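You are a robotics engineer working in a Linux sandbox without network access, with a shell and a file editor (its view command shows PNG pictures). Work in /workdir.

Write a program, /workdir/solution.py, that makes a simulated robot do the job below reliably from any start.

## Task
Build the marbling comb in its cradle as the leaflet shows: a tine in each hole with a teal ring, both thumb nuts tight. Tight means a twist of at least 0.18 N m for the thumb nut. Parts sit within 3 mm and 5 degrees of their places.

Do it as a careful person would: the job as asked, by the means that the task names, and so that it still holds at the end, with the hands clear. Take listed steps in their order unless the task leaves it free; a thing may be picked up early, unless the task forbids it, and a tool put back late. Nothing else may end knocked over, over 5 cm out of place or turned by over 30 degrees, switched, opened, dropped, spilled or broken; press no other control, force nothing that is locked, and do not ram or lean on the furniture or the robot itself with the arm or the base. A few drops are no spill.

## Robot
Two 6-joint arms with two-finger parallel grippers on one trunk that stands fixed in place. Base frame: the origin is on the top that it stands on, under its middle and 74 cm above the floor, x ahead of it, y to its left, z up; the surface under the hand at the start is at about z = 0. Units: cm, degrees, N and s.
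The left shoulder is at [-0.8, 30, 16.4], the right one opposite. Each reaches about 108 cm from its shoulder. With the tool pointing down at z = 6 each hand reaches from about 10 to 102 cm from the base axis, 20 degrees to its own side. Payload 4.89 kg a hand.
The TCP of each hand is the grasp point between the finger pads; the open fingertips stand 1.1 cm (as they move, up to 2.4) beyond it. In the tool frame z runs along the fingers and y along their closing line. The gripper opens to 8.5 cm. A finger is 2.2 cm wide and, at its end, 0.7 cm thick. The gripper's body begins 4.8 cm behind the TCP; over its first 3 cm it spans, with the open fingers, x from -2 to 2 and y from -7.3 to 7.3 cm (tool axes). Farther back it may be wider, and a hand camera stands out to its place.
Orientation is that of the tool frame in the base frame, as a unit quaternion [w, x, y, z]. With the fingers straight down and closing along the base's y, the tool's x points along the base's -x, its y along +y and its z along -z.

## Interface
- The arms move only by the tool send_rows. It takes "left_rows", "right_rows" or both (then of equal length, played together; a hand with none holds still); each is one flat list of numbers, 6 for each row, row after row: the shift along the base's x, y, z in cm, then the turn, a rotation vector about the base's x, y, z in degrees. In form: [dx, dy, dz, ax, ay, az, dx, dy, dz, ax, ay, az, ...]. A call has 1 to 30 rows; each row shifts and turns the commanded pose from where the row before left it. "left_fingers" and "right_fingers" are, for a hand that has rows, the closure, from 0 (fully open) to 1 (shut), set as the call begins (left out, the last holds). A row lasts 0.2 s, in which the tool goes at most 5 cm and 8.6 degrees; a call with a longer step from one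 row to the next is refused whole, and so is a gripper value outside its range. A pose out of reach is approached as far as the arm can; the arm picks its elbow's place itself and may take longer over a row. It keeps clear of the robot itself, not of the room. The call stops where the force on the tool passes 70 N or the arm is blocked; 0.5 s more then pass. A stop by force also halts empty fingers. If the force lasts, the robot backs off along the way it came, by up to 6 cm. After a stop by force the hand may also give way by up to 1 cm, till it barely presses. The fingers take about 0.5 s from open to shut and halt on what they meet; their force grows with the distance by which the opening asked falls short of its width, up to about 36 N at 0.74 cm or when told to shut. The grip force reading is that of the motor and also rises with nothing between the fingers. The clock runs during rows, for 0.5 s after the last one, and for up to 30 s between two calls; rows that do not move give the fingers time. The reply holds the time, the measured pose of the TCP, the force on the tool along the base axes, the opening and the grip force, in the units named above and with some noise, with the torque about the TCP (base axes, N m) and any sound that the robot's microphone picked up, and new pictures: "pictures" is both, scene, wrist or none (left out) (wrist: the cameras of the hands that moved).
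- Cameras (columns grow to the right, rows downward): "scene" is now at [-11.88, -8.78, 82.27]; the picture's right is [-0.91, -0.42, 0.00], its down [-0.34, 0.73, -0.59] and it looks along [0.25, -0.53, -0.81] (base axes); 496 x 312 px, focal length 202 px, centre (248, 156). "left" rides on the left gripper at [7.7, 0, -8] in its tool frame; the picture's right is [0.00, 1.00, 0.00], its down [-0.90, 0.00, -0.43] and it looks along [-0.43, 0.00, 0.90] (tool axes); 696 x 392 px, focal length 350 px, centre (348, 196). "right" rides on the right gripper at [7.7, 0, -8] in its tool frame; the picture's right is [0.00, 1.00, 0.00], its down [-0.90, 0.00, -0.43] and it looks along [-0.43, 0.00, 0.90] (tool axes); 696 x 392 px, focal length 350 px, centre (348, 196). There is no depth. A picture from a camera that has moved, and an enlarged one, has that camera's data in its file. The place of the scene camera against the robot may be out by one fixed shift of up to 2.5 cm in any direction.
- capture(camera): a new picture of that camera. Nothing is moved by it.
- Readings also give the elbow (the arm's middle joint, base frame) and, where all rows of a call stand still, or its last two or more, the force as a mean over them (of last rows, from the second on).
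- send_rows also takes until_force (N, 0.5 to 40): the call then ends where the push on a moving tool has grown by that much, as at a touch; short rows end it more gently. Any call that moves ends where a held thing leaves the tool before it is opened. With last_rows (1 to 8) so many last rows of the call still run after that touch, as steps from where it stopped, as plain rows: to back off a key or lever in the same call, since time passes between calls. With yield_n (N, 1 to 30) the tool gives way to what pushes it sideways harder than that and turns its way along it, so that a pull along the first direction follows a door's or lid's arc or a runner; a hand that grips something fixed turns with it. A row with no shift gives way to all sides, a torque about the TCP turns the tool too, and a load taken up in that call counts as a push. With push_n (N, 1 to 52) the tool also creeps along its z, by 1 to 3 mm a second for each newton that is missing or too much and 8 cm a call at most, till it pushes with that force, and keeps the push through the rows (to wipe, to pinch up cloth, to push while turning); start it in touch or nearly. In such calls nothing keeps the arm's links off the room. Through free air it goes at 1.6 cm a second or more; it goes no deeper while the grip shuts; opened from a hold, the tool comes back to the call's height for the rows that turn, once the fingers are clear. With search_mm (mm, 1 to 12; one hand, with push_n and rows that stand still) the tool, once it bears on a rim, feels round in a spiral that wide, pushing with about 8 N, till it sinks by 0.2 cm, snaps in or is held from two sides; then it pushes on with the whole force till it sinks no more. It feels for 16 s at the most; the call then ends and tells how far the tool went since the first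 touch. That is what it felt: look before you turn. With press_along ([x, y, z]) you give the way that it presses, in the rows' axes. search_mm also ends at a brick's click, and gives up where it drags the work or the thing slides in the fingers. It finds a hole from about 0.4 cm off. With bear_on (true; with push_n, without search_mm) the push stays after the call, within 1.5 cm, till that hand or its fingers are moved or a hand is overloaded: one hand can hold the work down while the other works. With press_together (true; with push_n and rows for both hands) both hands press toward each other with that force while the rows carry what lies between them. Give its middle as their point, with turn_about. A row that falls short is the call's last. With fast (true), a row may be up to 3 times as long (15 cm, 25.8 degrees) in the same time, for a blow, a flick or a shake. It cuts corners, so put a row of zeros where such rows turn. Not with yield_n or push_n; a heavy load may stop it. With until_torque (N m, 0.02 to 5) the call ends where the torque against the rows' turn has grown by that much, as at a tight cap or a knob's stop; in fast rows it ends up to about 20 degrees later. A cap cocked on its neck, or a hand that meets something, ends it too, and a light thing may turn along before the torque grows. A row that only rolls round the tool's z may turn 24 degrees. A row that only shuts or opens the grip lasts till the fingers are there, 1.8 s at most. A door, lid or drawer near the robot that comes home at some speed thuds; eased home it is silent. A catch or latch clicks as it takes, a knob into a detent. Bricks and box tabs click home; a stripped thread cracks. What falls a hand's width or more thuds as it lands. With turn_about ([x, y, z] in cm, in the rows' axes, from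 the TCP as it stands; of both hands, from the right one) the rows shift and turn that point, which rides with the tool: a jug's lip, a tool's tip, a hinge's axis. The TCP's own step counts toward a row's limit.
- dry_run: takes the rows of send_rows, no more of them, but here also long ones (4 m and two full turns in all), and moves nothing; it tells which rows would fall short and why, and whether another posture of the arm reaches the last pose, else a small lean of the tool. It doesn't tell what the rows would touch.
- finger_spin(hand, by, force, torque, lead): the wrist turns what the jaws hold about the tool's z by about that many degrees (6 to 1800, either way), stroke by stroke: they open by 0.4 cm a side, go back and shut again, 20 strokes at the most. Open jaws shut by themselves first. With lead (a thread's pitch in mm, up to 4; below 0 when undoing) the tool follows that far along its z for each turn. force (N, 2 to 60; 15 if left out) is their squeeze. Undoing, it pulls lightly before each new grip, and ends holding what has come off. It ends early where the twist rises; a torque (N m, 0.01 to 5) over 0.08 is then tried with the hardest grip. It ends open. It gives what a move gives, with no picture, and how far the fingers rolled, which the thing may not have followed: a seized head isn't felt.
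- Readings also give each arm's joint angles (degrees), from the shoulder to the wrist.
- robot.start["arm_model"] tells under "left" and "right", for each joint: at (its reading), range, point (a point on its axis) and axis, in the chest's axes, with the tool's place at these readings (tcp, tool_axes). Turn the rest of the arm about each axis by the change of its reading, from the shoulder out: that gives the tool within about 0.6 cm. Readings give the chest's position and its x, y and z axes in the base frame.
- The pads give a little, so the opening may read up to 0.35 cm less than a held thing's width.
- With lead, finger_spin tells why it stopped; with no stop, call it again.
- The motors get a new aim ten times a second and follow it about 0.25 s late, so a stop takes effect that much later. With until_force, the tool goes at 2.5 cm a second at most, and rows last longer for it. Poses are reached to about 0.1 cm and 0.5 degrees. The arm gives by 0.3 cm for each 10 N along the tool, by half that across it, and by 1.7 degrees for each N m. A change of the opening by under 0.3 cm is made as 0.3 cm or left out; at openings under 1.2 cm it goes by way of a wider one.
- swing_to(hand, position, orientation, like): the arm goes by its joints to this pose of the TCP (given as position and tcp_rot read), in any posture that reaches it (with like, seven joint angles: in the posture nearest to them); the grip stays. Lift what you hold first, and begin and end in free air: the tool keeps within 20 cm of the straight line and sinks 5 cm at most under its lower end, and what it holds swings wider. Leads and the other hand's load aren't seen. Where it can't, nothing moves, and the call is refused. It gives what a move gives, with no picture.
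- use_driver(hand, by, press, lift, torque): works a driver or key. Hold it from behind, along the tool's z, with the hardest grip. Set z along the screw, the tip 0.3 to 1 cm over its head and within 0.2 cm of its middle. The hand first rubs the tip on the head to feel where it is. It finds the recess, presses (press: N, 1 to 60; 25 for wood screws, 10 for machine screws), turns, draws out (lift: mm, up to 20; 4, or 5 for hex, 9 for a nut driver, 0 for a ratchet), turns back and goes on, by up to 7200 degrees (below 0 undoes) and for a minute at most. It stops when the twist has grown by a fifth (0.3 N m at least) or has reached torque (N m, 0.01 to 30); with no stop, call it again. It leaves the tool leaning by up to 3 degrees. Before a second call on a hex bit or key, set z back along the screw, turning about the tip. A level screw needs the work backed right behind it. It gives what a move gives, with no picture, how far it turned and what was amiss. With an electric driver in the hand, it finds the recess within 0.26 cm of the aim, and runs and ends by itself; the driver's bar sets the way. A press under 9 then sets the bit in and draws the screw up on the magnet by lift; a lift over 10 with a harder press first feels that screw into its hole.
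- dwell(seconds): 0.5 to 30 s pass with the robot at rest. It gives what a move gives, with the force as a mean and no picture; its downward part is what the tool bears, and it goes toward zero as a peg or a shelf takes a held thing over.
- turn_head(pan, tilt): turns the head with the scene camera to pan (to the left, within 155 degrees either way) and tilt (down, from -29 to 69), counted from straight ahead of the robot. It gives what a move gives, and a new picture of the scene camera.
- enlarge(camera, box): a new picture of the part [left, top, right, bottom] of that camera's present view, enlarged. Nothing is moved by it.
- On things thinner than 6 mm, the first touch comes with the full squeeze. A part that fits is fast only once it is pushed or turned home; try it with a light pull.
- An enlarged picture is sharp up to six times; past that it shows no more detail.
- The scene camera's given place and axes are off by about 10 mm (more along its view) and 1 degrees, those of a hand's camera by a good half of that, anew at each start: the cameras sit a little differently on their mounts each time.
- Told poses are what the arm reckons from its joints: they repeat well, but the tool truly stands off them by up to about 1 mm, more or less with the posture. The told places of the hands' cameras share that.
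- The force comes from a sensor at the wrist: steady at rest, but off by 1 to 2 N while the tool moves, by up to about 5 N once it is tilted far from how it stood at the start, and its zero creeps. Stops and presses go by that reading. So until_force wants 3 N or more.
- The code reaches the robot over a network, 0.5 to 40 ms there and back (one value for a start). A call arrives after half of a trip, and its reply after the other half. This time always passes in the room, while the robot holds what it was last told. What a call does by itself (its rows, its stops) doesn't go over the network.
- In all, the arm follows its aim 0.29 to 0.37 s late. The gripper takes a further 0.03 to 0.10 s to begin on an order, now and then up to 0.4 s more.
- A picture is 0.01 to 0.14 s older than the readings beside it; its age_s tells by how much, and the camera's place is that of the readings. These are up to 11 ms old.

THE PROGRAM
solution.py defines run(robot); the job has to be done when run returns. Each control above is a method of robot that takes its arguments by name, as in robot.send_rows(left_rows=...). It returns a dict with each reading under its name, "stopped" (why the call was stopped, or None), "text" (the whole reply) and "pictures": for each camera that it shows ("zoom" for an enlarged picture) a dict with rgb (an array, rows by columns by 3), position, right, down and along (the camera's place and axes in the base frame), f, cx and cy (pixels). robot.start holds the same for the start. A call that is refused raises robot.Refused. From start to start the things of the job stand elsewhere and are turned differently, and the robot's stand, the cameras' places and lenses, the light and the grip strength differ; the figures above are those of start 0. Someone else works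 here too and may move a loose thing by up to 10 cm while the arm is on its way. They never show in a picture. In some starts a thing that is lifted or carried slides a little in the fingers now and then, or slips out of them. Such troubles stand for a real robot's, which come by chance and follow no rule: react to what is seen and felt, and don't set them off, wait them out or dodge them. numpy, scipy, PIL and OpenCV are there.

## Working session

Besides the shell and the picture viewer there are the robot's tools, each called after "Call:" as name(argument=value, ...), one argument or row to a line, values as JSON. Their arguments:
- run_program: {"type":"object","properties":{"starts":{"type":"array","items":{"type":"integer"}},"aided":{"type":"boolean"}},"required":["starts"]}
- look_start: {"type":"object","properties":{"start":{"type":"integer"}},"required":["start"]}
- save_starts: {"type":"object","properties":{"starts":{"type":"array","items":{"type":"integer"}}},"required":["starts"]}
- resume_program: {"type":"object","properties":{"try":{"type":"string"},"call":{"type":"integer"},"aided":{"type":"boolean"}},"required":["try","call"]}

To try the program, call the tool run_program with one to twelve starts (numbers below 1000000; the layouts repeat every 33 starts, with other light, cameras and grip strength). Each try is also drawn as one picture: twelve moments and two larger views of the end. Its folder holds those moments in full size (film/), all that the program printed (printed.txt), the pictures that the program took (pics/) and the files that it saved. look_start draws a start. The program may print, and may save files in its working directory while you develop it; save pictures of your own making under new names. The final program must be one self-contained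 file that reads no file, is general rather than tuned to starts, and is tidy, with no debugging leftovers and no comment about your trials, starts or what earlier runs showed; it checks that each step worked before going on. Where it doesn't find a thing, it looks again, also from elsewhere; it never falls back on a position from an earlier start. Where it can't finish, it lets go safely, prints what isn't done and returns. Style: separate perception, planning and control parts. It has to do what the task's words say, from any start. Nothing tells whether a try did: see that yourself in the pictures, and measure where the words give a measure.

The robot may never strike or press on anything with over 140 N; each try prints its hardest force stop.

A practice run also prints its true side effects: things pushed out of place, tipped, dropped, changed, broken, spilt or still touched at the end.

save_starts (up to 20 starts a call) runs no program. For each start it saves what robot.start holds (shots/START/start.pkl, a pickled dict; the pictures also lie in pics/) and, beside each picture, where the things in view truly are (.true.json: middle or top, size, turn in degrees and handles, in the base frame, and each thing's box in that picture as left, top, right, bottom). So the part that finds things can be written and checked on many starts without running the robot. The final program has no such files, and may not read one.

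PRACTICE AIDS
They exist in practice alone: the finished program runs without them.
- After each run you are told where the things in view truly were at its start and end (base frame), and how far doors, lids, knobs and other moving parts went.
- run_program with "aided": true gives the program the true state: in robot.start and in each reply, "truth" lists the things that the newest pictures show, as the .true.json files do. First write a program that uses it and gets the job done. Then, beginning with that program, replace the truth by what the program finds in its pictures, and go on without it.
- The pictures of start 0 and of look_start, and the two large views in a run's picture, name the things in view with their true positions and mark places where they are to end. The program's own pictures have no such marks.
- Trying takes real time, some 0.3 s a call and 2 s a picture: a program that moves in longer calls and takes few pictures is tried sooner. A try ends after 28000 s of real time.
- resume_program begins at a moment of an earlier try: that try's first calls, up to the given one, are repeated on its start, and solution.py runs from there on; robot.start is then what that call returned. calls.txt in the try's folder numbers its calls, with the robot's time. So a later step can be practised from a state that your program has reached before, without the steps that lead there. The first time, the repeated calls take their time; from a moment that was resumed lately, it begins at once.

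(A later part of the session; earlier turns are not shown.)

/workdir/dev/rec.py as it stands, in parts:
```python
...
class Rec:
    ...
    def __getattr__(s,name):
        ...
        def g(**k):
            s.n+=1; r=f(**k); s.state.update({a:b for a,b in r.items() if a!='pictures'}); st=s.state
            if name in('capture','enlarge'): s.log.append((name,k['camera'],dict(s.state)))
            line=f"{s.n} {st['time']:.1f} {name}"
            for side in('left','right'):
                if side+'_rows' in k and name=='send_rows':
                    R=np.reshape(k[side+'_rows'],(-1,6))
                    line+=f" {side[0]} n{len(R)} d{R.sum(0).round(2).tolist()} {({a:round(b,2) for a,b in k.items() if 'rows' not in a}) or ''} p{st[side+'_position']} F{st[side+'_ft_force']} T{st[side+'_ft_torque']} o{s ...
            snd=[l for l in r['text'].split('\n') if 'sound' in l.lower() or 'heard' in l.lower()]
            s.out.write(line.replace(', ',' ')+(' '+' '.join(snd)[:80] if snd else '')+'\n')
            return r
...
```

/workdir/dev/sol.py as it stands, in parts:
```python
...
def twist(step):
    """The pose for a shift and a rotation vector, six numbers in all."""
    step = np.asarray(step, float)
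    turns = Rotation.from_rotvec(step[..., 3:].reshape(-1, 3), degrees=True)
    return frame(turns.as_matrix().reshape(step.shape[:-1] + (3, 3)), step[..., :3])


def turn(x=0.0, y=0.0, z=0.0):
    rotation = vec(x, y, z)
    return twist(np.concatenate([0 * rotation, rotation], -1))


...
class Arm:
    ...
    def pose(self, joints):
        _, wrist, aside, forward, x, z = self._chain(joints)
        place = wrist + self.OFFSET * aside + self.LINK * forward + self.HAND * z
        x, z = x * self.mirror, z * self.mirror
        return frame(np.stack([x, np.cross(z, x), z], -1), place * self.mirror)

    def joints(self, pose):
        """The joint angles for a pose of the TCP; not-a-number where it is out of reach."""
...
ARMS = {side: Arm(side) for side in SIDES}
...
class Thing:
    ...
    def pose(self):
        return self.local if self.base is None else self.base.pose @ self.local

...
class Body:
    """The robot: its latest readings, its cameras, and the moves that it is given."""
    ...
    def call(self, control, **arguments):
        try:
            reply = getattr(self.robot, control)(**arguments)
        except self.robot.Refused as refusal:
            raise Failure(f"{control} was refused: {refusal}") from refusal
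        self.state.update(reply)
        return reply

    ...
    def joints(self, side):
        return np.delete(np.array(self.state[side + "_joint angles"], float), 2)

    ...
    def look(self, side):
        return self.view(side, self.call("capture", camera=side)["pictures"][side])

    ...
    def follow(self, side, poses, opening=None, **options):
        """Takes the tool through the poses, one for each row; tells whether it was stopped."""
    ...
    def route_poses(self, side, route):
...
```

View /workdir/runs/018_start2/film.png

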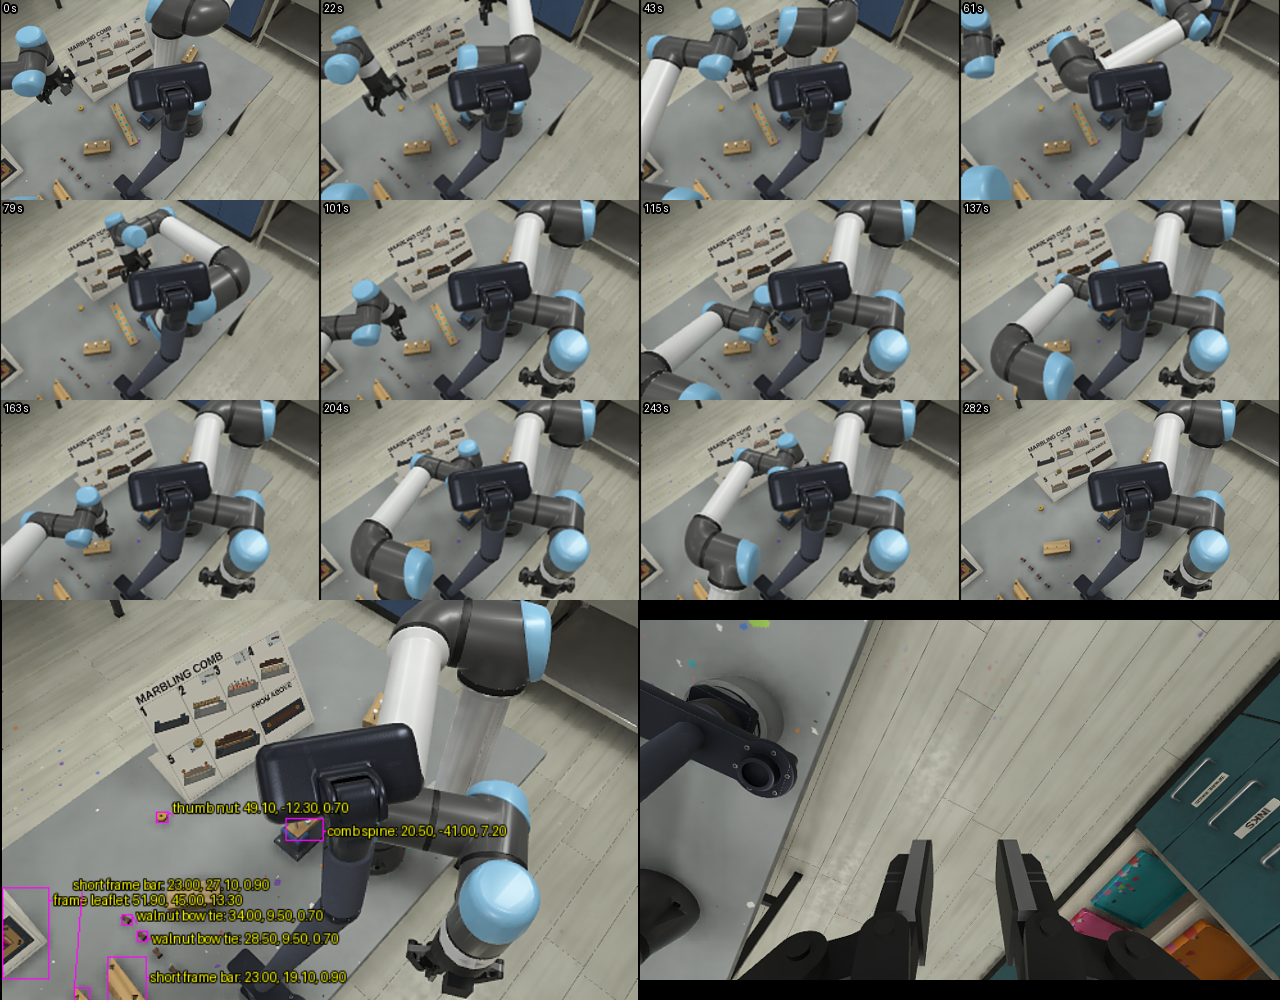

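```bash
cd /workdir; sed -i "s/{(r\['stopped'\] or '')\[-45:\]}/{('TOUCH' if 'as much as was asked' in (r['stopped'] or '') else (r['stopped'] or ''))}/" dev/rec.py; grep -n "left_mean\|mean" runs/018_start7/trace.txt | head -2; grep -B3 -A3 "met something" runs/018_start7/printed.txt | head; awk '$1>=425 && $1<=460' runs/018_start7/trace.txt | grep -v dry_run | grep -B3 -A2 "asked\|measured" | cut -c1-220
cat > solution.py <<'E'
import sys; sys.path.insert(0,'/workdir/dev')
from sol import *
def run(robot):
    b=Body(robot); print(b.joints('right'))
    goal=twist([-9.41,-22.05,-6.5,0,0,0])@b.pose('right'); goal[:3,:3]=turn(-9.44,-1.83,-52.78)[:3,:3]@goal[:3,:3]
    q=ARMS['right'].joints(goal); print(q)
    b.follow('right',b.route_poses('right',[q])); print(b.state['text']); b.call('capture',camera='scene'); b.look('right')
E
```

```text
Trying again, as the thumb nut was not found again.
470 carry thumb nut right 2.0 [ 41.1 -68.6   0. ] [ 20.4 -46.4   9. ]
   confirm thumb nut 0.71 1.0 [ 0.03  0.    0.    0.   -0.   -1.42]
Trying again, as the fingers met something on their way to the thumb nut.
475 carry thumb nut right 1.9 [ 41.1 -68.6   0. ] [ 20.4 -46.4   9. ]
   confirm thumb nut 0.68 1.0 [-0.01  0.02  0.    0.   -0.    8.  ]
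Trying again, as the thumb nut was not found again.
```

Call:
resume_program(
  try="018_start2",
  call=185,
)

```text
start 2: the program ran to its end; ended at 273 s after 3 calls; force stops 0; side effects: comb spine is still touched; picture: runs/019_start2/film.png
truly, at the start (base frame, cm): comb spine middle [27.7, -20.9, 2.4], turned -19.0 degrees; comb tine middle [29.5, -1.1, 3.3], turned -126.0 degrees; comb tine middle [30.4, -71.4, 3.3], turned -76.0 degrees; comb tine middle [31.5, -75.3, 3.3], turned -76.0 degrees; comb tine middle [32.7, -79.1, 3.3], turned -76.0 degrees; comb handle bar middle [17.2, -59.6, 1.8], turned -24.0 degrees; thumb nut middle [49.1, -12.3, 0.7], turned 134.0 degrees; thumb nut middle [35.8, -54.7, 0.7], turned -70.0 degrees; tine holder middle [31.6, -75.3, 1.4], turned -74.0 degrees; tine holder middle [27.0, -4.2, 1.4], turned -128.0 degrees; walnut bow tie middle [34.0, 9.5, 0.7], turned 8.0 degrees; walnut bow tie middle [28.5, 9.5, 0.7], turned 3.0 degrees; walnut bow tie middle [23.0, 9.5, 0.7], turned -6.0 degrees; walnut bow tie middle [17.5, 9.5, 0.7], turned 4.0 degrees; short frame bar middle [23.0, 19.1, 0.9], turned -3.0 degrees
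truly, at the end (base frame, cm): comb spine middle [20.6, -41.0, 7.2], turned -90.0 degrees; comb tine middle [19.6, -45.5, 4.3], turned -75.0 degrees; comb tine middle [30.4, -71.4, 3.3], turned -76.0 degrees; comb tine middle [31.5, -75.3, 3.3], turned -76.0 degrees; comb tine middle [32.7, -79.1, 3.3], turned -76.0 degrees; comb handle bar middle [17.2, -59.6, 1.8], turned -24.0 degrees; thumb nut middle [49.1, -12.3, 0.7], turned 134.0 degrees; tine holder middle [31.6, -75.3, 1.4], turned -74.0 degrees; comb leaflet middle [54.9, -41.1, 13.3], turned -96.0 degrees; frame leaflet middle [51.9, 45.0, 13.3], turned -90.0 degrees; short frame bar middle [23.0, 27.1, 0.9], turned 3.0 degrees; walnut bow tie middle [34.0, 9.5, 0.7], turned 8.0 degrees; short frame bar middle [23.0, 19.1, 0.9], turned -3.0 degrees; walnut bow tie middle [28.5, 9.5, 0.7], turned 3.0 degrees
[-23.  -10.8 118.6 106.  106.2  71.8]
[-53.29117942  -1.01128359 121.3324452  117.74884225 111.55697908
  95.916414  ]
time: 272.6
left_position: [44.02, 28.62, 36.69]
left_tcp_rot: [-0.001, -0.001, 1.0, 0.0]
left_ft_force: [0.3, -1.0, -0.8]
left_ft_torque: [0.17, 0.03, -0.02]
left_opening: 2.43
left_grip_force: 0.0
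left_joint angles: [0.0, -15.0, 0.0, 100.0, 84.9, 90.0, 0.1]
left_elbow: [-4.99, 41.31, 57.5]
right_position: [39.22, -66.95, 18.18]
right_tcp_rot: [0.046, 0.9, 0.4, -0.165]
right_ft_force: [0.4, 0.1, -0.5]
right_ft_torque: [-0.02, 0.07, -0.03]
right_opening: 2.43
right_grip_force: 0.0
right_joint angles: [-44.2, -4.0, 0.0, 120.5, 114.2, 109.6, 88.2]
right_elbow: [4.32, -39.4, 58.8]
right joints allow a turn about the tool's z of: [80.0, -260.0]
the right upper arm leant on something, up to 52 N
chest position: [0.0, 0.0, 16.4]
chest axes: [[1.0, 0.0, 0.0001], [0.0, 1.0, -0.0002], [-0.0001, 0.0002, 1.0]]
hardest press of base, trunk or arm so far: 42 N
stops so far: 1
stopped in row 8 (right hand): the arm was blocked (upper arm on something outside); the commanded pose is now the measured one
```

```bash
cd /workdir/dev; wc -l parts/*; cat parts/10_geometry* parts/20_robot*
```

```text
  199 parts/10_geometry.py
  138 parts/20_robot.py
  251 parts/30_parts.py
  263 parts/40_perception.py
   93 parts/45_stock.py
   42 parts/46_checks.py
  366 parts/50_planning.py
  154 parts/60_control.py
  428 parts/70_job.py
 1934 total
"""Builds the marbling comb in its cradle: spine, tines, handle bar, thumb nuts.

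Sections: geometry, robot model, parts, perception, planning, control, job.
Units are cm, degrees, N and N m.  A pose is a 4 x 4 matrix in the base frame;
most functions also take whole arrays of poses.
"""

from contextlib import contextmanager
from dataclasses import dataclass, field
from functools import cache

import cv2
import numpy as np
from scipy.ndimage import gaussian_filter1d, map_coordinates
from scipy.optimize import linear_sum_assignment
from scipy.sparse.csgraph import dijkstra
from scipy.spatial import ConvexHull
from scipy.spatial.transform import Rotation


class Failure(Exception):
    """A step did not work out."""


class Dropped(Failure):
    """The held part has left the fingers."""


# =============================================================================
# Geometry
# =============================================================================

UP = np.array([0.0, 0.0, 1.0])


def vec(x, y, z):
    return np.stack(np.broadcast_arrays(x, y, z), -1).astype(float)


def dot(a, b):
    return np.einsum("...i,...i->...", a, b)


def norm(a):
    return np.sqrt(dot(a, a))


def unit(a):
    return a / (norm(a)[..., None] + 1e-12)


def frame(axes, origin):
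    shape = np.broadcast_shapes(np.shape(axes)[:-2], np.shape(origin)[:-1])
    pose = np.zeros(shape + (4, 4))
    pose[..., :3, :3], pose[..., :3, 3], pose[..., 3, 3] = axes, origin, 1.0
    return pose


def shift(x=0.0, y=0.0, z=0.0):
    return frame(np.eye(3), vec(x, y, z))


def twist(step):
    """The pose for a shift and a rotation vector, six numbers in all."""
    step = np.asarray(step, float)
    turns = Rotation.from_rotvec(step[..., 3:].reshape(-1, 3), degrees=True)
    return frame(turns.as_matrix().reshape(step.shape[:-1] + (3, 3)), step[..., :3])


def turn(x=0.0, y=0.0, z=0.0):
    rotation = vec(x, y, z)
    return twist(np.concatenate([0 * rotation, rotation], -1))


def flat(x, y, yaw=0.0, z=0.0):
    """An upright pose."""
    return shift(x, y, z) @ turn(z=yaw)


def inverse(pose):
    return np.linalg.inv(pose)


def origin(pose):
    return pose[..., :3, 3]


def yaw_of(pose):
    return np.degrees(np.arctan2(pose[..., 1, 0], pose[..., 0, 0]))


def tilt_of(pose):
    return np.degrees(np.arccos(np.clip(pose[..., 2, 2], -1, 1)))


def carry(pose, points):
    """Points (n x 3) given in a frame, as seen from outside it."""
    return np.asarray(points, float) @ np.swapaxes(pose[..., :3, :3], -1, -2) + pose[..., None, :3, 3]


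def step_between(start, end):
    """Shift and rotation vector, in base axes, that lead from one pose to another."""
    axes = end[..., :3, :3] @ np.swapaxes(start[..., :3, :3], -1, -2)
    rotation = Rotation.from_matrix(axes.reshape(-1, 3, 3)).as_rotvec(degrees=True)
    return np.concatenate([origin(end) - origin(start), rotation.reshape(axes.shape[:-1])], -1)


def between(start, end, fractions):
    """Poses on the straight way from start to end."""
    steps = np.asarray(fractions)[:, None] * step_between(start, end)
    return frame(twist(steps)[:, :3, :3] @ start[:3, :3], origin(start) + steps[:, :3])


def grid(*axes):
    """Every combination of the given values, one flat array for each axis."""
    return [a.ravel() for a in np.meshgrid(*axes, indexing="ij")]


def segment_distance(a, b, c, d):
    """Distance between the segments a-b and c-d."""
    u, v, w = b - a, d - c, a - c
    uu, uv, vv, uw, vw = dot(u, u) + 1e-9, dot(u, v), dot(v, v) + 1e-9, dot(u, w), dot(v, w)
    s = np.clip((uv * vw - vv * uw) / (uu * vv - uv * uv + 1e-9), 0, 1)
    t = np.clip((uv * s + vw) / vv, 0, 1)
    s = np.clip((uv * t - uw) / uu, 0, 1)
    return norm(w + s[..., None] * u - t[..., None] * v)


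@dataclass
class Capsules:
    """Rounded rods from a to b (... x k x 3) with k radii."""

    a: np.ndarray
    b: np.ndarray
    radius: np.ndarray

    @classmethod
    def of(cls, rods):
        ends = np.broadcast_arrays(*[np.asarray(end, float) for rod in rods for end in rod[:2]])
        return cls(np.stack(ends[0::2], -2), np.stack(ends[1::2], -2), np.array([rod[2] for rod in rods], float))

    def rods(self):
        return [(self.a[..., k, :], self.b[..., k, :], r) for k, r in enumerate(self.radius)]

    def __add__(self, other):
        return Capsules.of(self.rods() + other.rods())

    def __getitem__(self, index):
        return Capsules(self.a[..., index, :], self.b[..., index, :], self.radius[index])

    def moved(self, pose):
        return Capsules(carry(pose, self.a), carry(pose, self.b), self.radius)

    def gaps(self, other):
        """For each of these rods, the gap to the nearest of the other ones."""
        distance = segment_distance(self.a[..., :, None, :], self.b[..., :, None, :],
                                    other.a[..., None, :, :], other.b[..., None, :, :])
        return (distance - other.radius).min(-1) - self.radius

    def spheres(self):
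        """Centres and radii of balls strung closely along the rods."""
        centres, radii = [], []
        for a, b, radius in self.rods():
            count = int(np.ceil(np.nanmax(norm(b - a), initial=0.0) / max(radius, 0.6))) + 1
            centres.append(a[..., None, :] + np.linspace(0, 1, count)[:, None] * (b - a)[..., None, :])
            radii += [radius] * count
        return np.concatenate(centres, -2), np.array(radii)


@dataclass
class Box:
    """A block with its middle at pose and the given half sizes."""

    pose: np.ndarray
    half: np.ndarray

    @classmethod
    def standing(cls, length, width, bottom, top, x=0.0, y=0.0):
        return cls(shift(x, y, (bottom + top) / 2), np.array([length, width, top - bottom]) / 2)

    def moved(self, pose):
        return Box(pose @ self.pose, self.half)

    def local(self, points):
        return (points - origin(self.pose)) @ self.pose[:3, :3]

    def distance(self, points):
        over = np.abs(self.local(points)) - self.half
        return norm(np.maximum(over, 0)) + np.minimum(over.max(-1), 0)

    def blocks(self, eye, points):
        """Whether the block lies between the eye and each point."""
        start = self.local(eye)
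        way = self.local(points) - start + 1e-9
        near, far = (-self.half - start) / way, (self.half - start) / way
        enter, leave = np.minimum(near, far).max(-1), np.maximum(near, far).min(-1)
        return (enter < leave) & (leave > 0) & (enter < 1)


# =============================================================================
# Robot model
# =============================================================================

SIDES = ("left", "right")
OTHER = {"left": "right", "right": "left"}
FULL_OPENING = 8.5
CAMERA = frame(np.array([[0, -0.902, -0.431], [1, 0, 0], [0, -0.431, 0.902]]), [7.7, 0, -8])
HEAD_COLUMN = Capsules.of([((0, 0, 0), (0, 0, 4.7), 4.5), ((-7, 0, 9), (4, 0, 9), 1.5),
                           ((0, 0, 10), (-14, 0, 70), 1.0), ((-4, 0, 10), (-14.5, 0, 70), 1.5),
                           ((-13, 0, 76), (-13, 0, 84), 10.0)])
KEEP_OUT = 1.0  # the robot's own control holds its links this far apart, or up to 1.2 more


def finger_reach(opening):
    """How far the fingertips stand beyond the TCP."""
    return float(np.interp(opening, [0, 1.3, 2.5, 4.25, 6.5, 8.5], [2.42, 2.45, 2.39, 2.24, 1.8, 1.12]))


def finger_boxes(opening):
    """The fingers and the links behind them, in the tool frame."""
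    tip, side = finger_reach(opening), opening / 2
    return [box for s in (-1, 1) for box in (
        Box.standing(2.2, 0.75, tip - 4.0, tip, y=s * (side + 0.375)),
        Box.standing(2.2, 1.6, tip - 6.0, tip - 1.8, y=s * (side + 0.8)),
        Box.standing(3.9, 5.6, -9.0, tip - 5.0, y=s * (side / 2 + 3.2)))]


def hand_shape(opening):
    """The hand at its true size, in the tool frame: the four fingertip rods first."""
    tip, side = finger_reach(opening), opening / 2
    span = 4.6 + 0.12 * opening
    rods = [((x, s * (side + 0.37), tip - 0.37), (x, s * (side + 0.37), tip - 2.4), 0.42)
            for s in (-1, 1) for x in (-0.73, 0.73)]
    for s in (-1, 1):
        rods += [((0, s * (side + 0.7), tip - 2.8), (0, s * (side + 1.4), tip - 5.2), 1.2),
                 ((0, s * (side + 1.4), tip - 5.8), (0, s * span, -6.5), 1.9)]
    rods += [((0, -span, -7.5), (0, span, -7.5), 2.0), ((0, 0, -9.5), (0, 0, -14), 4.3),
             ((7.9, -1, -10), (7.9, 1, -10), 2.6)]
    return Capsules.of(rods)


def hand_keep_out(opening):
    """The hand as the robot's own control keeps it clear of the robot."""
    span, side, tip = 4.1 + 0.24 * opening, opening / 2, finger_reach(opening) - 1.6
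    return Capsules.of([((0, 0, -14), (0, 0, -9.9), 4.3), ((0, -span, -6.2), (0, span, -6.2), 1.2),
                        ((0, side + 1, -4), (0, side, tip), 0.7), ((0, -side - 1, -4), (0, -side, tip), 0.7),
                        ((7.9, 0, -10.5), (7.9, 0, -10.5), 1.2)])


class Arm:
    """Kinematics and shape of one arm, elbow up and wrist over the hand.

    The left arm mirrors the right one, so both are reckoned as a right arm.
    """

    SHOULDER = np.array([6.0, -42.0, 16.4])
    UPPER, FORE, OFFSET, LINK, HAND = 42.5, 39.2, 13.4, 10.0, 24.2
    LOWEST = np.array([-170.0, -95, 2, -66, -170, -175])
    HIGHEST = np.array([170.0, 112, 164, 273, 170, 175])
    # Links: foot, column, shoulder, upper arm, elbow, forearm and three at the wrist.
    TRUE_RADII = np.array([7.6, 6.0, 6.0, 5.0, 6.0, 4.0, 4.2, 4.2, 4.2])
    KEEP_OUT_RADII = np.array([9.5, 6.3, 7.3, 5.0, 6.9, 3.8, 5.4, 3.9, 4.3])
    ROOT, MOVING, WRIST, SHOULDERS, OUTER = slice(0, 4), slice(2, None), slice(6, None), slice(2, 4), slice(4, None)

    def __init__(self, side):
        self.mirror = np.array([1.0, 1.0 if side == "right" else -1.0, 1.0])
        self.foot = self.SHOULDER * self.mirror * [1, 1, 0]

    @staticmethod
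    def _axes(heading, pitch):
        """Directions aside from the arm's plane, and forward and down in it."""
        ahead, aside = vec(np.cos(heading), np.sin(heading), 0), vec(-np.sin(heading), np.cos(heading), 0)
        cos, sin = np.cos(pitch)[..., None], np.sin(pitch)[..., None]
        return aside, cos * ahead - sin * UP, -sin * ahead - cos * UP

    def _chain(self, joints):
        q = np.radians(np.moveaxis(np.asarray(joints, float), -1, 0))
        elbow = self.SHOULDER - self.UPPER * self._axes(q[0], q[1])[2]
        wrist = elbow - self.FORE * self._axes(q[0], q[1] + q[2])[2]
        aside, forward, down = self._axes(q[0], q[1] + q[2] - q[3])
        cos5, sin5, cos6, sin6 = (f(a)[..., None] for a in q[4:] for f in (np.cos, np.sin))
        z = sin5 * down + cos5 * aside
        x = sin6 * (sin5 * aside - cos5 * down) - cos6 * forward
        return elbow, wrist, aside, forward, x, z

    def pose(self, joints):
        _, wrist, aside, forward, x, z = self._chain(joints)
        place = wrist + self.OFFSET * aside + self.LINK * forward + self.HAND * z
        x, z = x * self.mirror, z * self.mirror
        return frame(np.stack([x, np.cross(z, x), z], -1), place * self.mirror)

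    def joints(self, pose):
        """The joint angles for a pose of the TCP; not-a-number where it is out of reach."""
        x, z = pose[..., :3, 0] * self.mirror, pose[..., :3, 2] * self.mirror
        reach = origin(pose) * self.mirror - self.HAND * z - self.SHOULDER
        with np.errstate(invalid="ignore", divide="ignore"):
            heading = np.arctan2(reach[..., 1], reach[..., 0]) - np.arcsin(self.OFFSET / norm(reach[..., :2]))
            heading = (heading + np.pi) % (2 * np.pi) - np.pi
            aside, ahead, _ = self._axes(heading, np.zeros_like(heading))
            pitch = np.arctan2(-dot(z, ahead), -z[..., 2])
            _, forward, down = self._axes(heading, pitch)
            q5 = np.arccos(np.clip(dot(z, aside), -1, 1))
            q6 = np.arctan2(dot(x, aside) * np.sin(q5) - dot(x, down) * np.cos(q5), -dot(x, forward))
            wrist = reach - self.LINK * forward
            out, up = dot(wrist, ahead), wrist[..., 2]
            q3 = np.arccos((out ** 2 + up ** 2 - self.UPPER ** 2 - self.FORE ** 2) / (2 * self.UPPER * self.FORE))
            q2 = np.arctan2(out, up) - np.arctan2(self.FORE * np.sin(q3), self.UPPER + self.FORE * np.cos(q3))
        return np.degrees(np.stack([heading, q2, q3, q2 + q3 - pitch, q5, q6], -1))

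    def links(self, joints, radii):
        elbow, wrist, aside, forward, _, z = self._chain(joints)
        shoulder, turning = self.SHOULDER, wrist + self.OFFSET * aside
        hand = turning + self.LINK * forward
        ends = [(shoulder - 16.4 * UP, shoulder - 12.6 * UP), (shoulder - 16 * UP, shoulder + 1.5 * UP),
                (shoulder + 3.8 * aside, shoulder + 15.8 * aside), (shoulder + 13.8 * aside, elbow + 13.8 * aside),
                (elbow + 2.7 * aside, elbow + 16 * aside), (elbow + 0.7 * aside, wrist + 0.7 * aside),
                (wrist - 1.3 * aside, wrist + 12.7 * aside), (turning - forward, hand + forward),
                (hand - 1.8 * z, hand + 8.2 * z)]
        return Capsules.of([(a * self.mirror, b * self.mirror, r) for (a, b), r in zip(ends, radii)])

    def slack(self, joints):
        """About how many cm the arm stands from its joint stops and singular postures."""
        _, wrist, _, forward, _, _ = self._chain(joints)
        out = dot(wrist + self.LINK * forward - self.SHOULDER, self._axes(np.radians(joints[..., 0]), np.zeros(()))[1])
        stops = np.minimum(joints - self.LOWEST, self.HIGHEST - joints).min(-1)
        return np.min([(stops - 1.5) / 1.5, (joints[..., 2] - 14) / 5, (60 - np.abs(joints[..., 4] - 90)) / 4,
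                       (out - 7) / 2], 0)


ARMS = {side: Arm(side) for side in SIDES}


def tool_axes(yaw, lean):
    """Fingers down, the camera facing along yaw; then leant so that the fingers point that way."""
    return turn(z=yaw) @ turn(y=180 - np.asarray(lean, float))
```

```bash
cd /workdir/dev; cat parts/30_parts*
```

```text
# =============================================================================
# Parts
# =============================================================================

SEAT_HEIGHT, GUIDE_HEIGHT = 4.8, 1.0  # the cradle bears the spine at this height, between guides
SPINE_TOP, BAR_TOP = 1.4, 1.2
STUD_X, STUD_TOP = 10.4, 4.8
SHANK, TINE_TOP = 4.8, 5.8
HOLDER_FLOOR, HOLDER_TOP = 0.4, 2.8
NUT_TOP = 1.4
NUT_CATCH = 0.6  # how far a nut slips over its stud before the thread begins
BAR_SEAT = SPINE_TOP + TINE_TOP - SHANK  # the bar lies on the tines' heads
NUT_DOWN = BAR_SEAT + BAR_TOP
PITCH = 0.1
HOLES = [(x, y) for x in np.arange(-7.5, 8, 3) for y in (-0.9, 0.9)]
HOLDER_HOLES = [(x, 0.0) for x in (-4.0, 0.0, 4.0)]
STUDS = (-STUD_X, STUD_X)


def oblong(length, width, z, x=0.0, y=0.0):
    return vec(x + length / 2 * np.array([1, 1, -1, -1]), y + width / 2 * np.array([1, -1, -1, 1]), z)


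def circle(radius, z, x=0.0, y=0.0, count=24):
    angles = np.arange(count) * 2 * np.pi / count
    return vec(x + radius * np.cos(angles), y + radius * np.sin(angles), z)


def dots(xs, ys, z):
    return vec(*grid(xs, ys), z)


def rim(length, width, z, spacing):
    """Points round an oblong."""
    xs, ys = (np.linspace(-size / 2, size / 2, int(size / spacing) + 2) for size in (length, width))
    return np.concatenate([dots(xs[1:-1], ys[[0, -1]], z), dots(xs[[0, -1]], ys, z)])


class Solid:
    """A convex piece or a flat mark whose outline is looked for in pictures.

    The cue names what sets it off from what lies around it; a telling outline has to show.
    """

    def __init__(self, cue, *layers, telling=True):
        self.cue, self.corners, self.telling = cue, np.concatenate(layers), telling


@dataclass
class Marks:
    """Points of a thing that have a paint (weight over 0), or beside it that have not (below 0)."""

    paint: str
    points: np.ndarray
    weight: float


@dataclass
class Hold:
    """How a part is handled."""

    width: float  # between the pads
    opening: float
    lowest: float  # height of the fingertips on the part
    offsets: tuple  # from its middle, along it
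    touch: float  # a push that tells that it has met something
    rods: Capsules  # its shape while carried


@dataclass(eq=False)
class Kind:
    name: str
    size: float  # half its length
    period: float  # it looks the same after a turn by this much; 0 if it is round
    solids: list
    boxes: list
    marks: list = field(default_factory=list)
    hold: Hold = None


def plank_rods(z):
    return [((-11.4, y, z), (11.4, y, z), z + 0.1) for y in (-1.35, 0, 1.35)]


PLANK_DOTS = [0, -3, 3, -6, 6, -9, 9, -11.3, 11.3], [0, -1.2, 1.2]

SPINE = Kind(
    "spine", 12.0, 180,
    solids=[Solid("warm", oblong(24, 4, 0), oblong(24, 4, SPINE_TOP))]
    + [Solid("dark", circle(0.22, SPINE_TOP, x, y), telling=False) for x, y in HOLES]
    + [Solid("cool", circle(0.74, SPINE_TOP, x, y), telling=False) for x, y in HOLES]
    + [Solid("cool", circle(0.3, SPINE_TOP, x), circle(0.3, STUD_TOP - 0.15, x), circle(0.18, STUD_TOP, x),
             telling=False) for x in STUDS],
    boxes=[Box.standing(24, 4, 0, SPINE_TOP)] + [Box.standing(0.6, 0.6, SPINE_TOP, STUD_TOP, x) for x in STUDS],
    marks=[Marks("wood", dots(*PLANK_DOTS, SPINE_TOP), 1.0), Marks("wood", rim(26.4, 6.4, 0.7, 3), -1.0),
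           Marks("teal", vec(*np.transpose(HOLES), SPINE_TOP), 1.0)],
    hold=Hold(4.0, 5.6, 0.25, (0, -2.5, 2.5), 12.0, Capsules.of(
        plank_rods(SPINE_TOP / 2) + [((x, 0, SPINE_TOP), (x, 0, STUD_TOP - 0.3), 0.4) for x in STUDS])))

BAR = Kind(
    "handle bar", 12.0, 180,
    solids=[Solid("warm", oblong(24, 4, 0), oblong(24, 4, BAR_TOP)),
            Solid("any", oblong(10.8, 2.2, BAR_TOP), oblong(10.8, 2.2, 3.3), oblong(10.2, 1.6, 3.6), telling=False)]
    + [Solid("dark", circle(0.36, BAR_TOP, x), telling=False) for x in STUDS],
    boxes=[Box.standing(24, 4, 0, BAR_TOP), Box.standing(10.8, 2.2, BAR_TOP, 3.6)],
    marks=[Marks("walnut", dots(*PLANK_DOTS, BAR_TOP), 1.0), Marks("walnut", rim(26.4, 6.4, 0.6, 3), -1.0)],
    hold=Hold(2.2, 4.2, BAR_TOP + 0.4, (0, -2.0, 2.0), 8.0, Capsules.of(
        plank_rods(BAR_TOP / 2) + [((-4.4, 0, 2.5), (4.4, 0, 2.5), 1.2)])))

NUT = Kind(
    "thumb nut", 1.3, 0,
    solids=[Solid("warm", circle(1.29, 0), circle(1.29, NUT_TOP - 0.1), circle(1.2, NUT_TOP)),
            Solid("dark", circle(0.34, NUT_TOP))],
    boxes=[Box.standing(2.5, 2.5, 0, NUT_TOP)],
    marks=[Marks("brass", circle(0.8, 1.0, count=8), 1.0), Marks("brass", circle(2.4, 0.7, count=10), -1.0)],
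    hold=Hold(2.6, 3.8, 0.25, (0,), 6.0, Capsules.of([((0, 0, 0.7), (0, 0, 0.7), 1.4)])))

TINE = Kind(
    "tine", 2.9, 0,
    solids=[Solid("any", circle(0.6, SHANK), circle(0.6, TINE_TOP - 0.1), circle(0.5, TINE_TOP)),
            Solid("any", circle(0.08, 0), circle(0.2, 0.5), circle(0.2, SHANK)),
            Solid("any", circle(0.51, TINE_TOP), telling=False)],
    boxes=[Box.standing(1.15, 1.15, SHANK, TINE_TOP), Box.standing(0.4, 0.4, 0, SHANK)],
    hold=Hold(1.2, 2.4, SHANK - 0.1, (0,), 4.0, Capsules.of([((0, 0, 0.3), (0, 0, TINE_TOP - 0.5), 0.4)])))

HOLDER = Kind(
    "tine holder", 5.8, 180,
    solids=[Solid("warm", oblong(11.6, 5.4, 0), oblong(11.6, 5.4, HOLDER_TOP))],
    boxes=[Box.standing(11.6, 5.4, 0, HOLDER_TOP)],
    marks=[Marks("wood", dots([-2, 2, -5, 5], [0, -1.9, 1.9], HOLDER_TOP), 1.0),
           Marks("wood", rim(14.6, 8.4, 1.4, 2.5), -1.0)])

GUIDES = [guide for s in (-1, 1) for guide in (
    (0.8, 5.8, s * 12.45, 0), (2.8, 0.8, s * 10.6, -2.45), (2.8, 0.8, s * 10.6, 2.45))]
CRADLE = Kind(
    "cradle", 14.5, 180,
    solids=[Solid("dark", oblong(28.95, 8, 0), oblong(28.95, 8, 0.95))]
    + [Solid("cool", oblong(length, width, SEAT_HEIGHT, x, y), oblong(length, width, SEAT_HEIGHT + 0.55, x, y),
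             oblong(length - 0.5, width - 0.5, SEAT_HEIGHT + GUIDE_HEIGHT, x, y)) for length, width, x, y in GUIDES]
    + [Solid("light", circle(0.36, 1.0, x, y), telling=False) for x in (-13.72, 13.72) for y in (-3, 3)],
    boxes=[Box.standing(29, 8, 0, 1.0)] + [Box.standing(3.6, 5.8, 1.0, SEAT_HEIGHT, x) for x in (-11.05, 11.05)]
    + [Box.standing(length, width, SEAT_HEIGHT, SEAT_HEIGHT + GUIDE_HEIGHT, x, y) for length, width, x, y in GUIDES],
    marks=[Marks("slate", dots([0, -4, 4, -8, 8, -13, 13], [0, -3, 3], 1.0), 1.0),
           Marks("slate", rim(32, 11, 0.4, 4), -1.0),
           Marks("blue", np.concatenate([dots([-12.45, 12.45], [-2, 0, 2], 5.4),
                                         dots([-11.2, -10, 10, 11.2], [-2.45, 2.45], 5.4)]), 1.0)])


def on_board(*points):
    """Points of the leaflet's page, from the middle of its foot."""
    return carry(BOARD, vec(*np.transpose(points), 0))


BOARD = shift(y=-9.9) @ turn(x=60)
LEAFLET = Kind(
    "leaflet", 21.0, 360,
    solids=[Solid("paper", on_board((-21, 0.7), (21, 0.7), (21, 30.7), (-21, 30.7)), telling=False),
            Solid("dark", on_board((5.8, 5.1), (19.6, 5.1), (19.6, 8.9), (5.8, 8.9))),
            Solid("dark", on_board((-9.4, 7), (2.8, 4), (4.3, 6.3), (3, 8.9), (-0.1, 10.2), (-4.8, 11.1), (-8, 10.6))),
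            Solid("dark", on_board((-19.6, 20.6), (-11.5, 18.7), (-10.6, 20.3), (-11.4, 21.4), (-19, 22.8)),
                  telling=False)],
    boxes=[Box.standing(42, 30.7, -4, 0, y=15.35).moved(BOARD), Box.standing(42, 10.6, 0, 15, y=4.4)],
    marks=[Marks("ink", on_board((10, 7), (15, 7), (6.8, 7), (18.6, 7), (12.5, 5.9), (12.5, 8.1), (-7.5, 7.4), (-4, 6.7),
                                 (1.5, 5.4), (-2.5, 9.5), (-18.3, 21.2), (-15, 20.4), (-12, 20)), 1.0),
           Marks("ink", on_board((8, 3), (13, 3), (18, 3), (8, 11), (13, 11), (18, 11), (-7, 4), (-2, 3), (2, 12),
                                 (-5, 13), (-11, 8), (-17, 17), (-12, 16.5), (-14, 24), (3, 16), (12, 16)), -1.0)])


@dataclass(eq=False)
class Thing:
    """Something on the table; it moves along with the thing that it sits in."""

    kind: Kind
    local: np.ndarray
    base: "Thing" = None

    @property
    def pose(self):
        return self.local if self.base is None else self.base.pose @ self.local

    def put(self, pose):
        self.local = pose if self.base is None else inverse(self.base.pose) @ pose

    def boxes(self):
        return [box.moved(self.pose) for box in self.kind.boxes]

    def middle(self):
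        return origin(self.pose @ self.kind.boxes[0].pose)


@dataclass
class Seat:
    """A place for a part: in a base or, without one, on the table."""

    base: Thing
    local: np.ndarray
    depth: float = 0.0  # how far the part sinks into it
    fall: float = 0.0  # the last of that way, which it goes by itself where the fingers have no room

    @property
    def pose(self):
        return self.local if self.base is None else self.base.pose @ self.local


def holder_seats(holder):
    return [Seat(holder, shift(x, y, HOLDER_FLOOR), HOLDER_TOP - HOLDER_FLOOR, 0.15) for x, y in HOLDER_HOLES]


def spine_seat(cradle):
    return Seat(cradle, shift(z=SEAT_HEIGHT), GUIDE_HEIGHT)


def tine_seats(spine, holes):
    return [Seat(spine, shift(x, y, SPINE_TOP - SHANK), SHANK, 0.45) for x, y in holes]


def bar_seat(spine):
    return Seat(spine, shift(z=BAR_SEAT), STUD_TOP - BAR_SEAT)


def nut_seats(spine):
    return [Seat(spine, shift(x, 0, STUD_TOP - NUT_CATCH), NUT_CATCH) for x in STUDS]


class World:
    """What is known to stand on the table."""

    def __init__(self):
        self.things = []
        self.bare = np.zeros((0, 3))  # points, 1 cm apart, at which nothing unknown stands

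    def all(self, kind):
        return [thing for thing in self.things if thing.kind is kind]

    def boxes(self, but=()):
        return [box for thing in self.things if thing not in but for box in thing.boxes()]

    @contextmanager
    def supposing(self, without=(), added=()):
        things = self.things
        self.things = [thing for thing in things if thing not in without] + list(added)
        try:
            yield
        finally:
            self.things = things

    def occupant(self, seat):
        return next((thing for thing in self.things if thing.base is seat.base
                     and norm(origin(thing.local) - origin(seat.local)) < 1.0), None)
```

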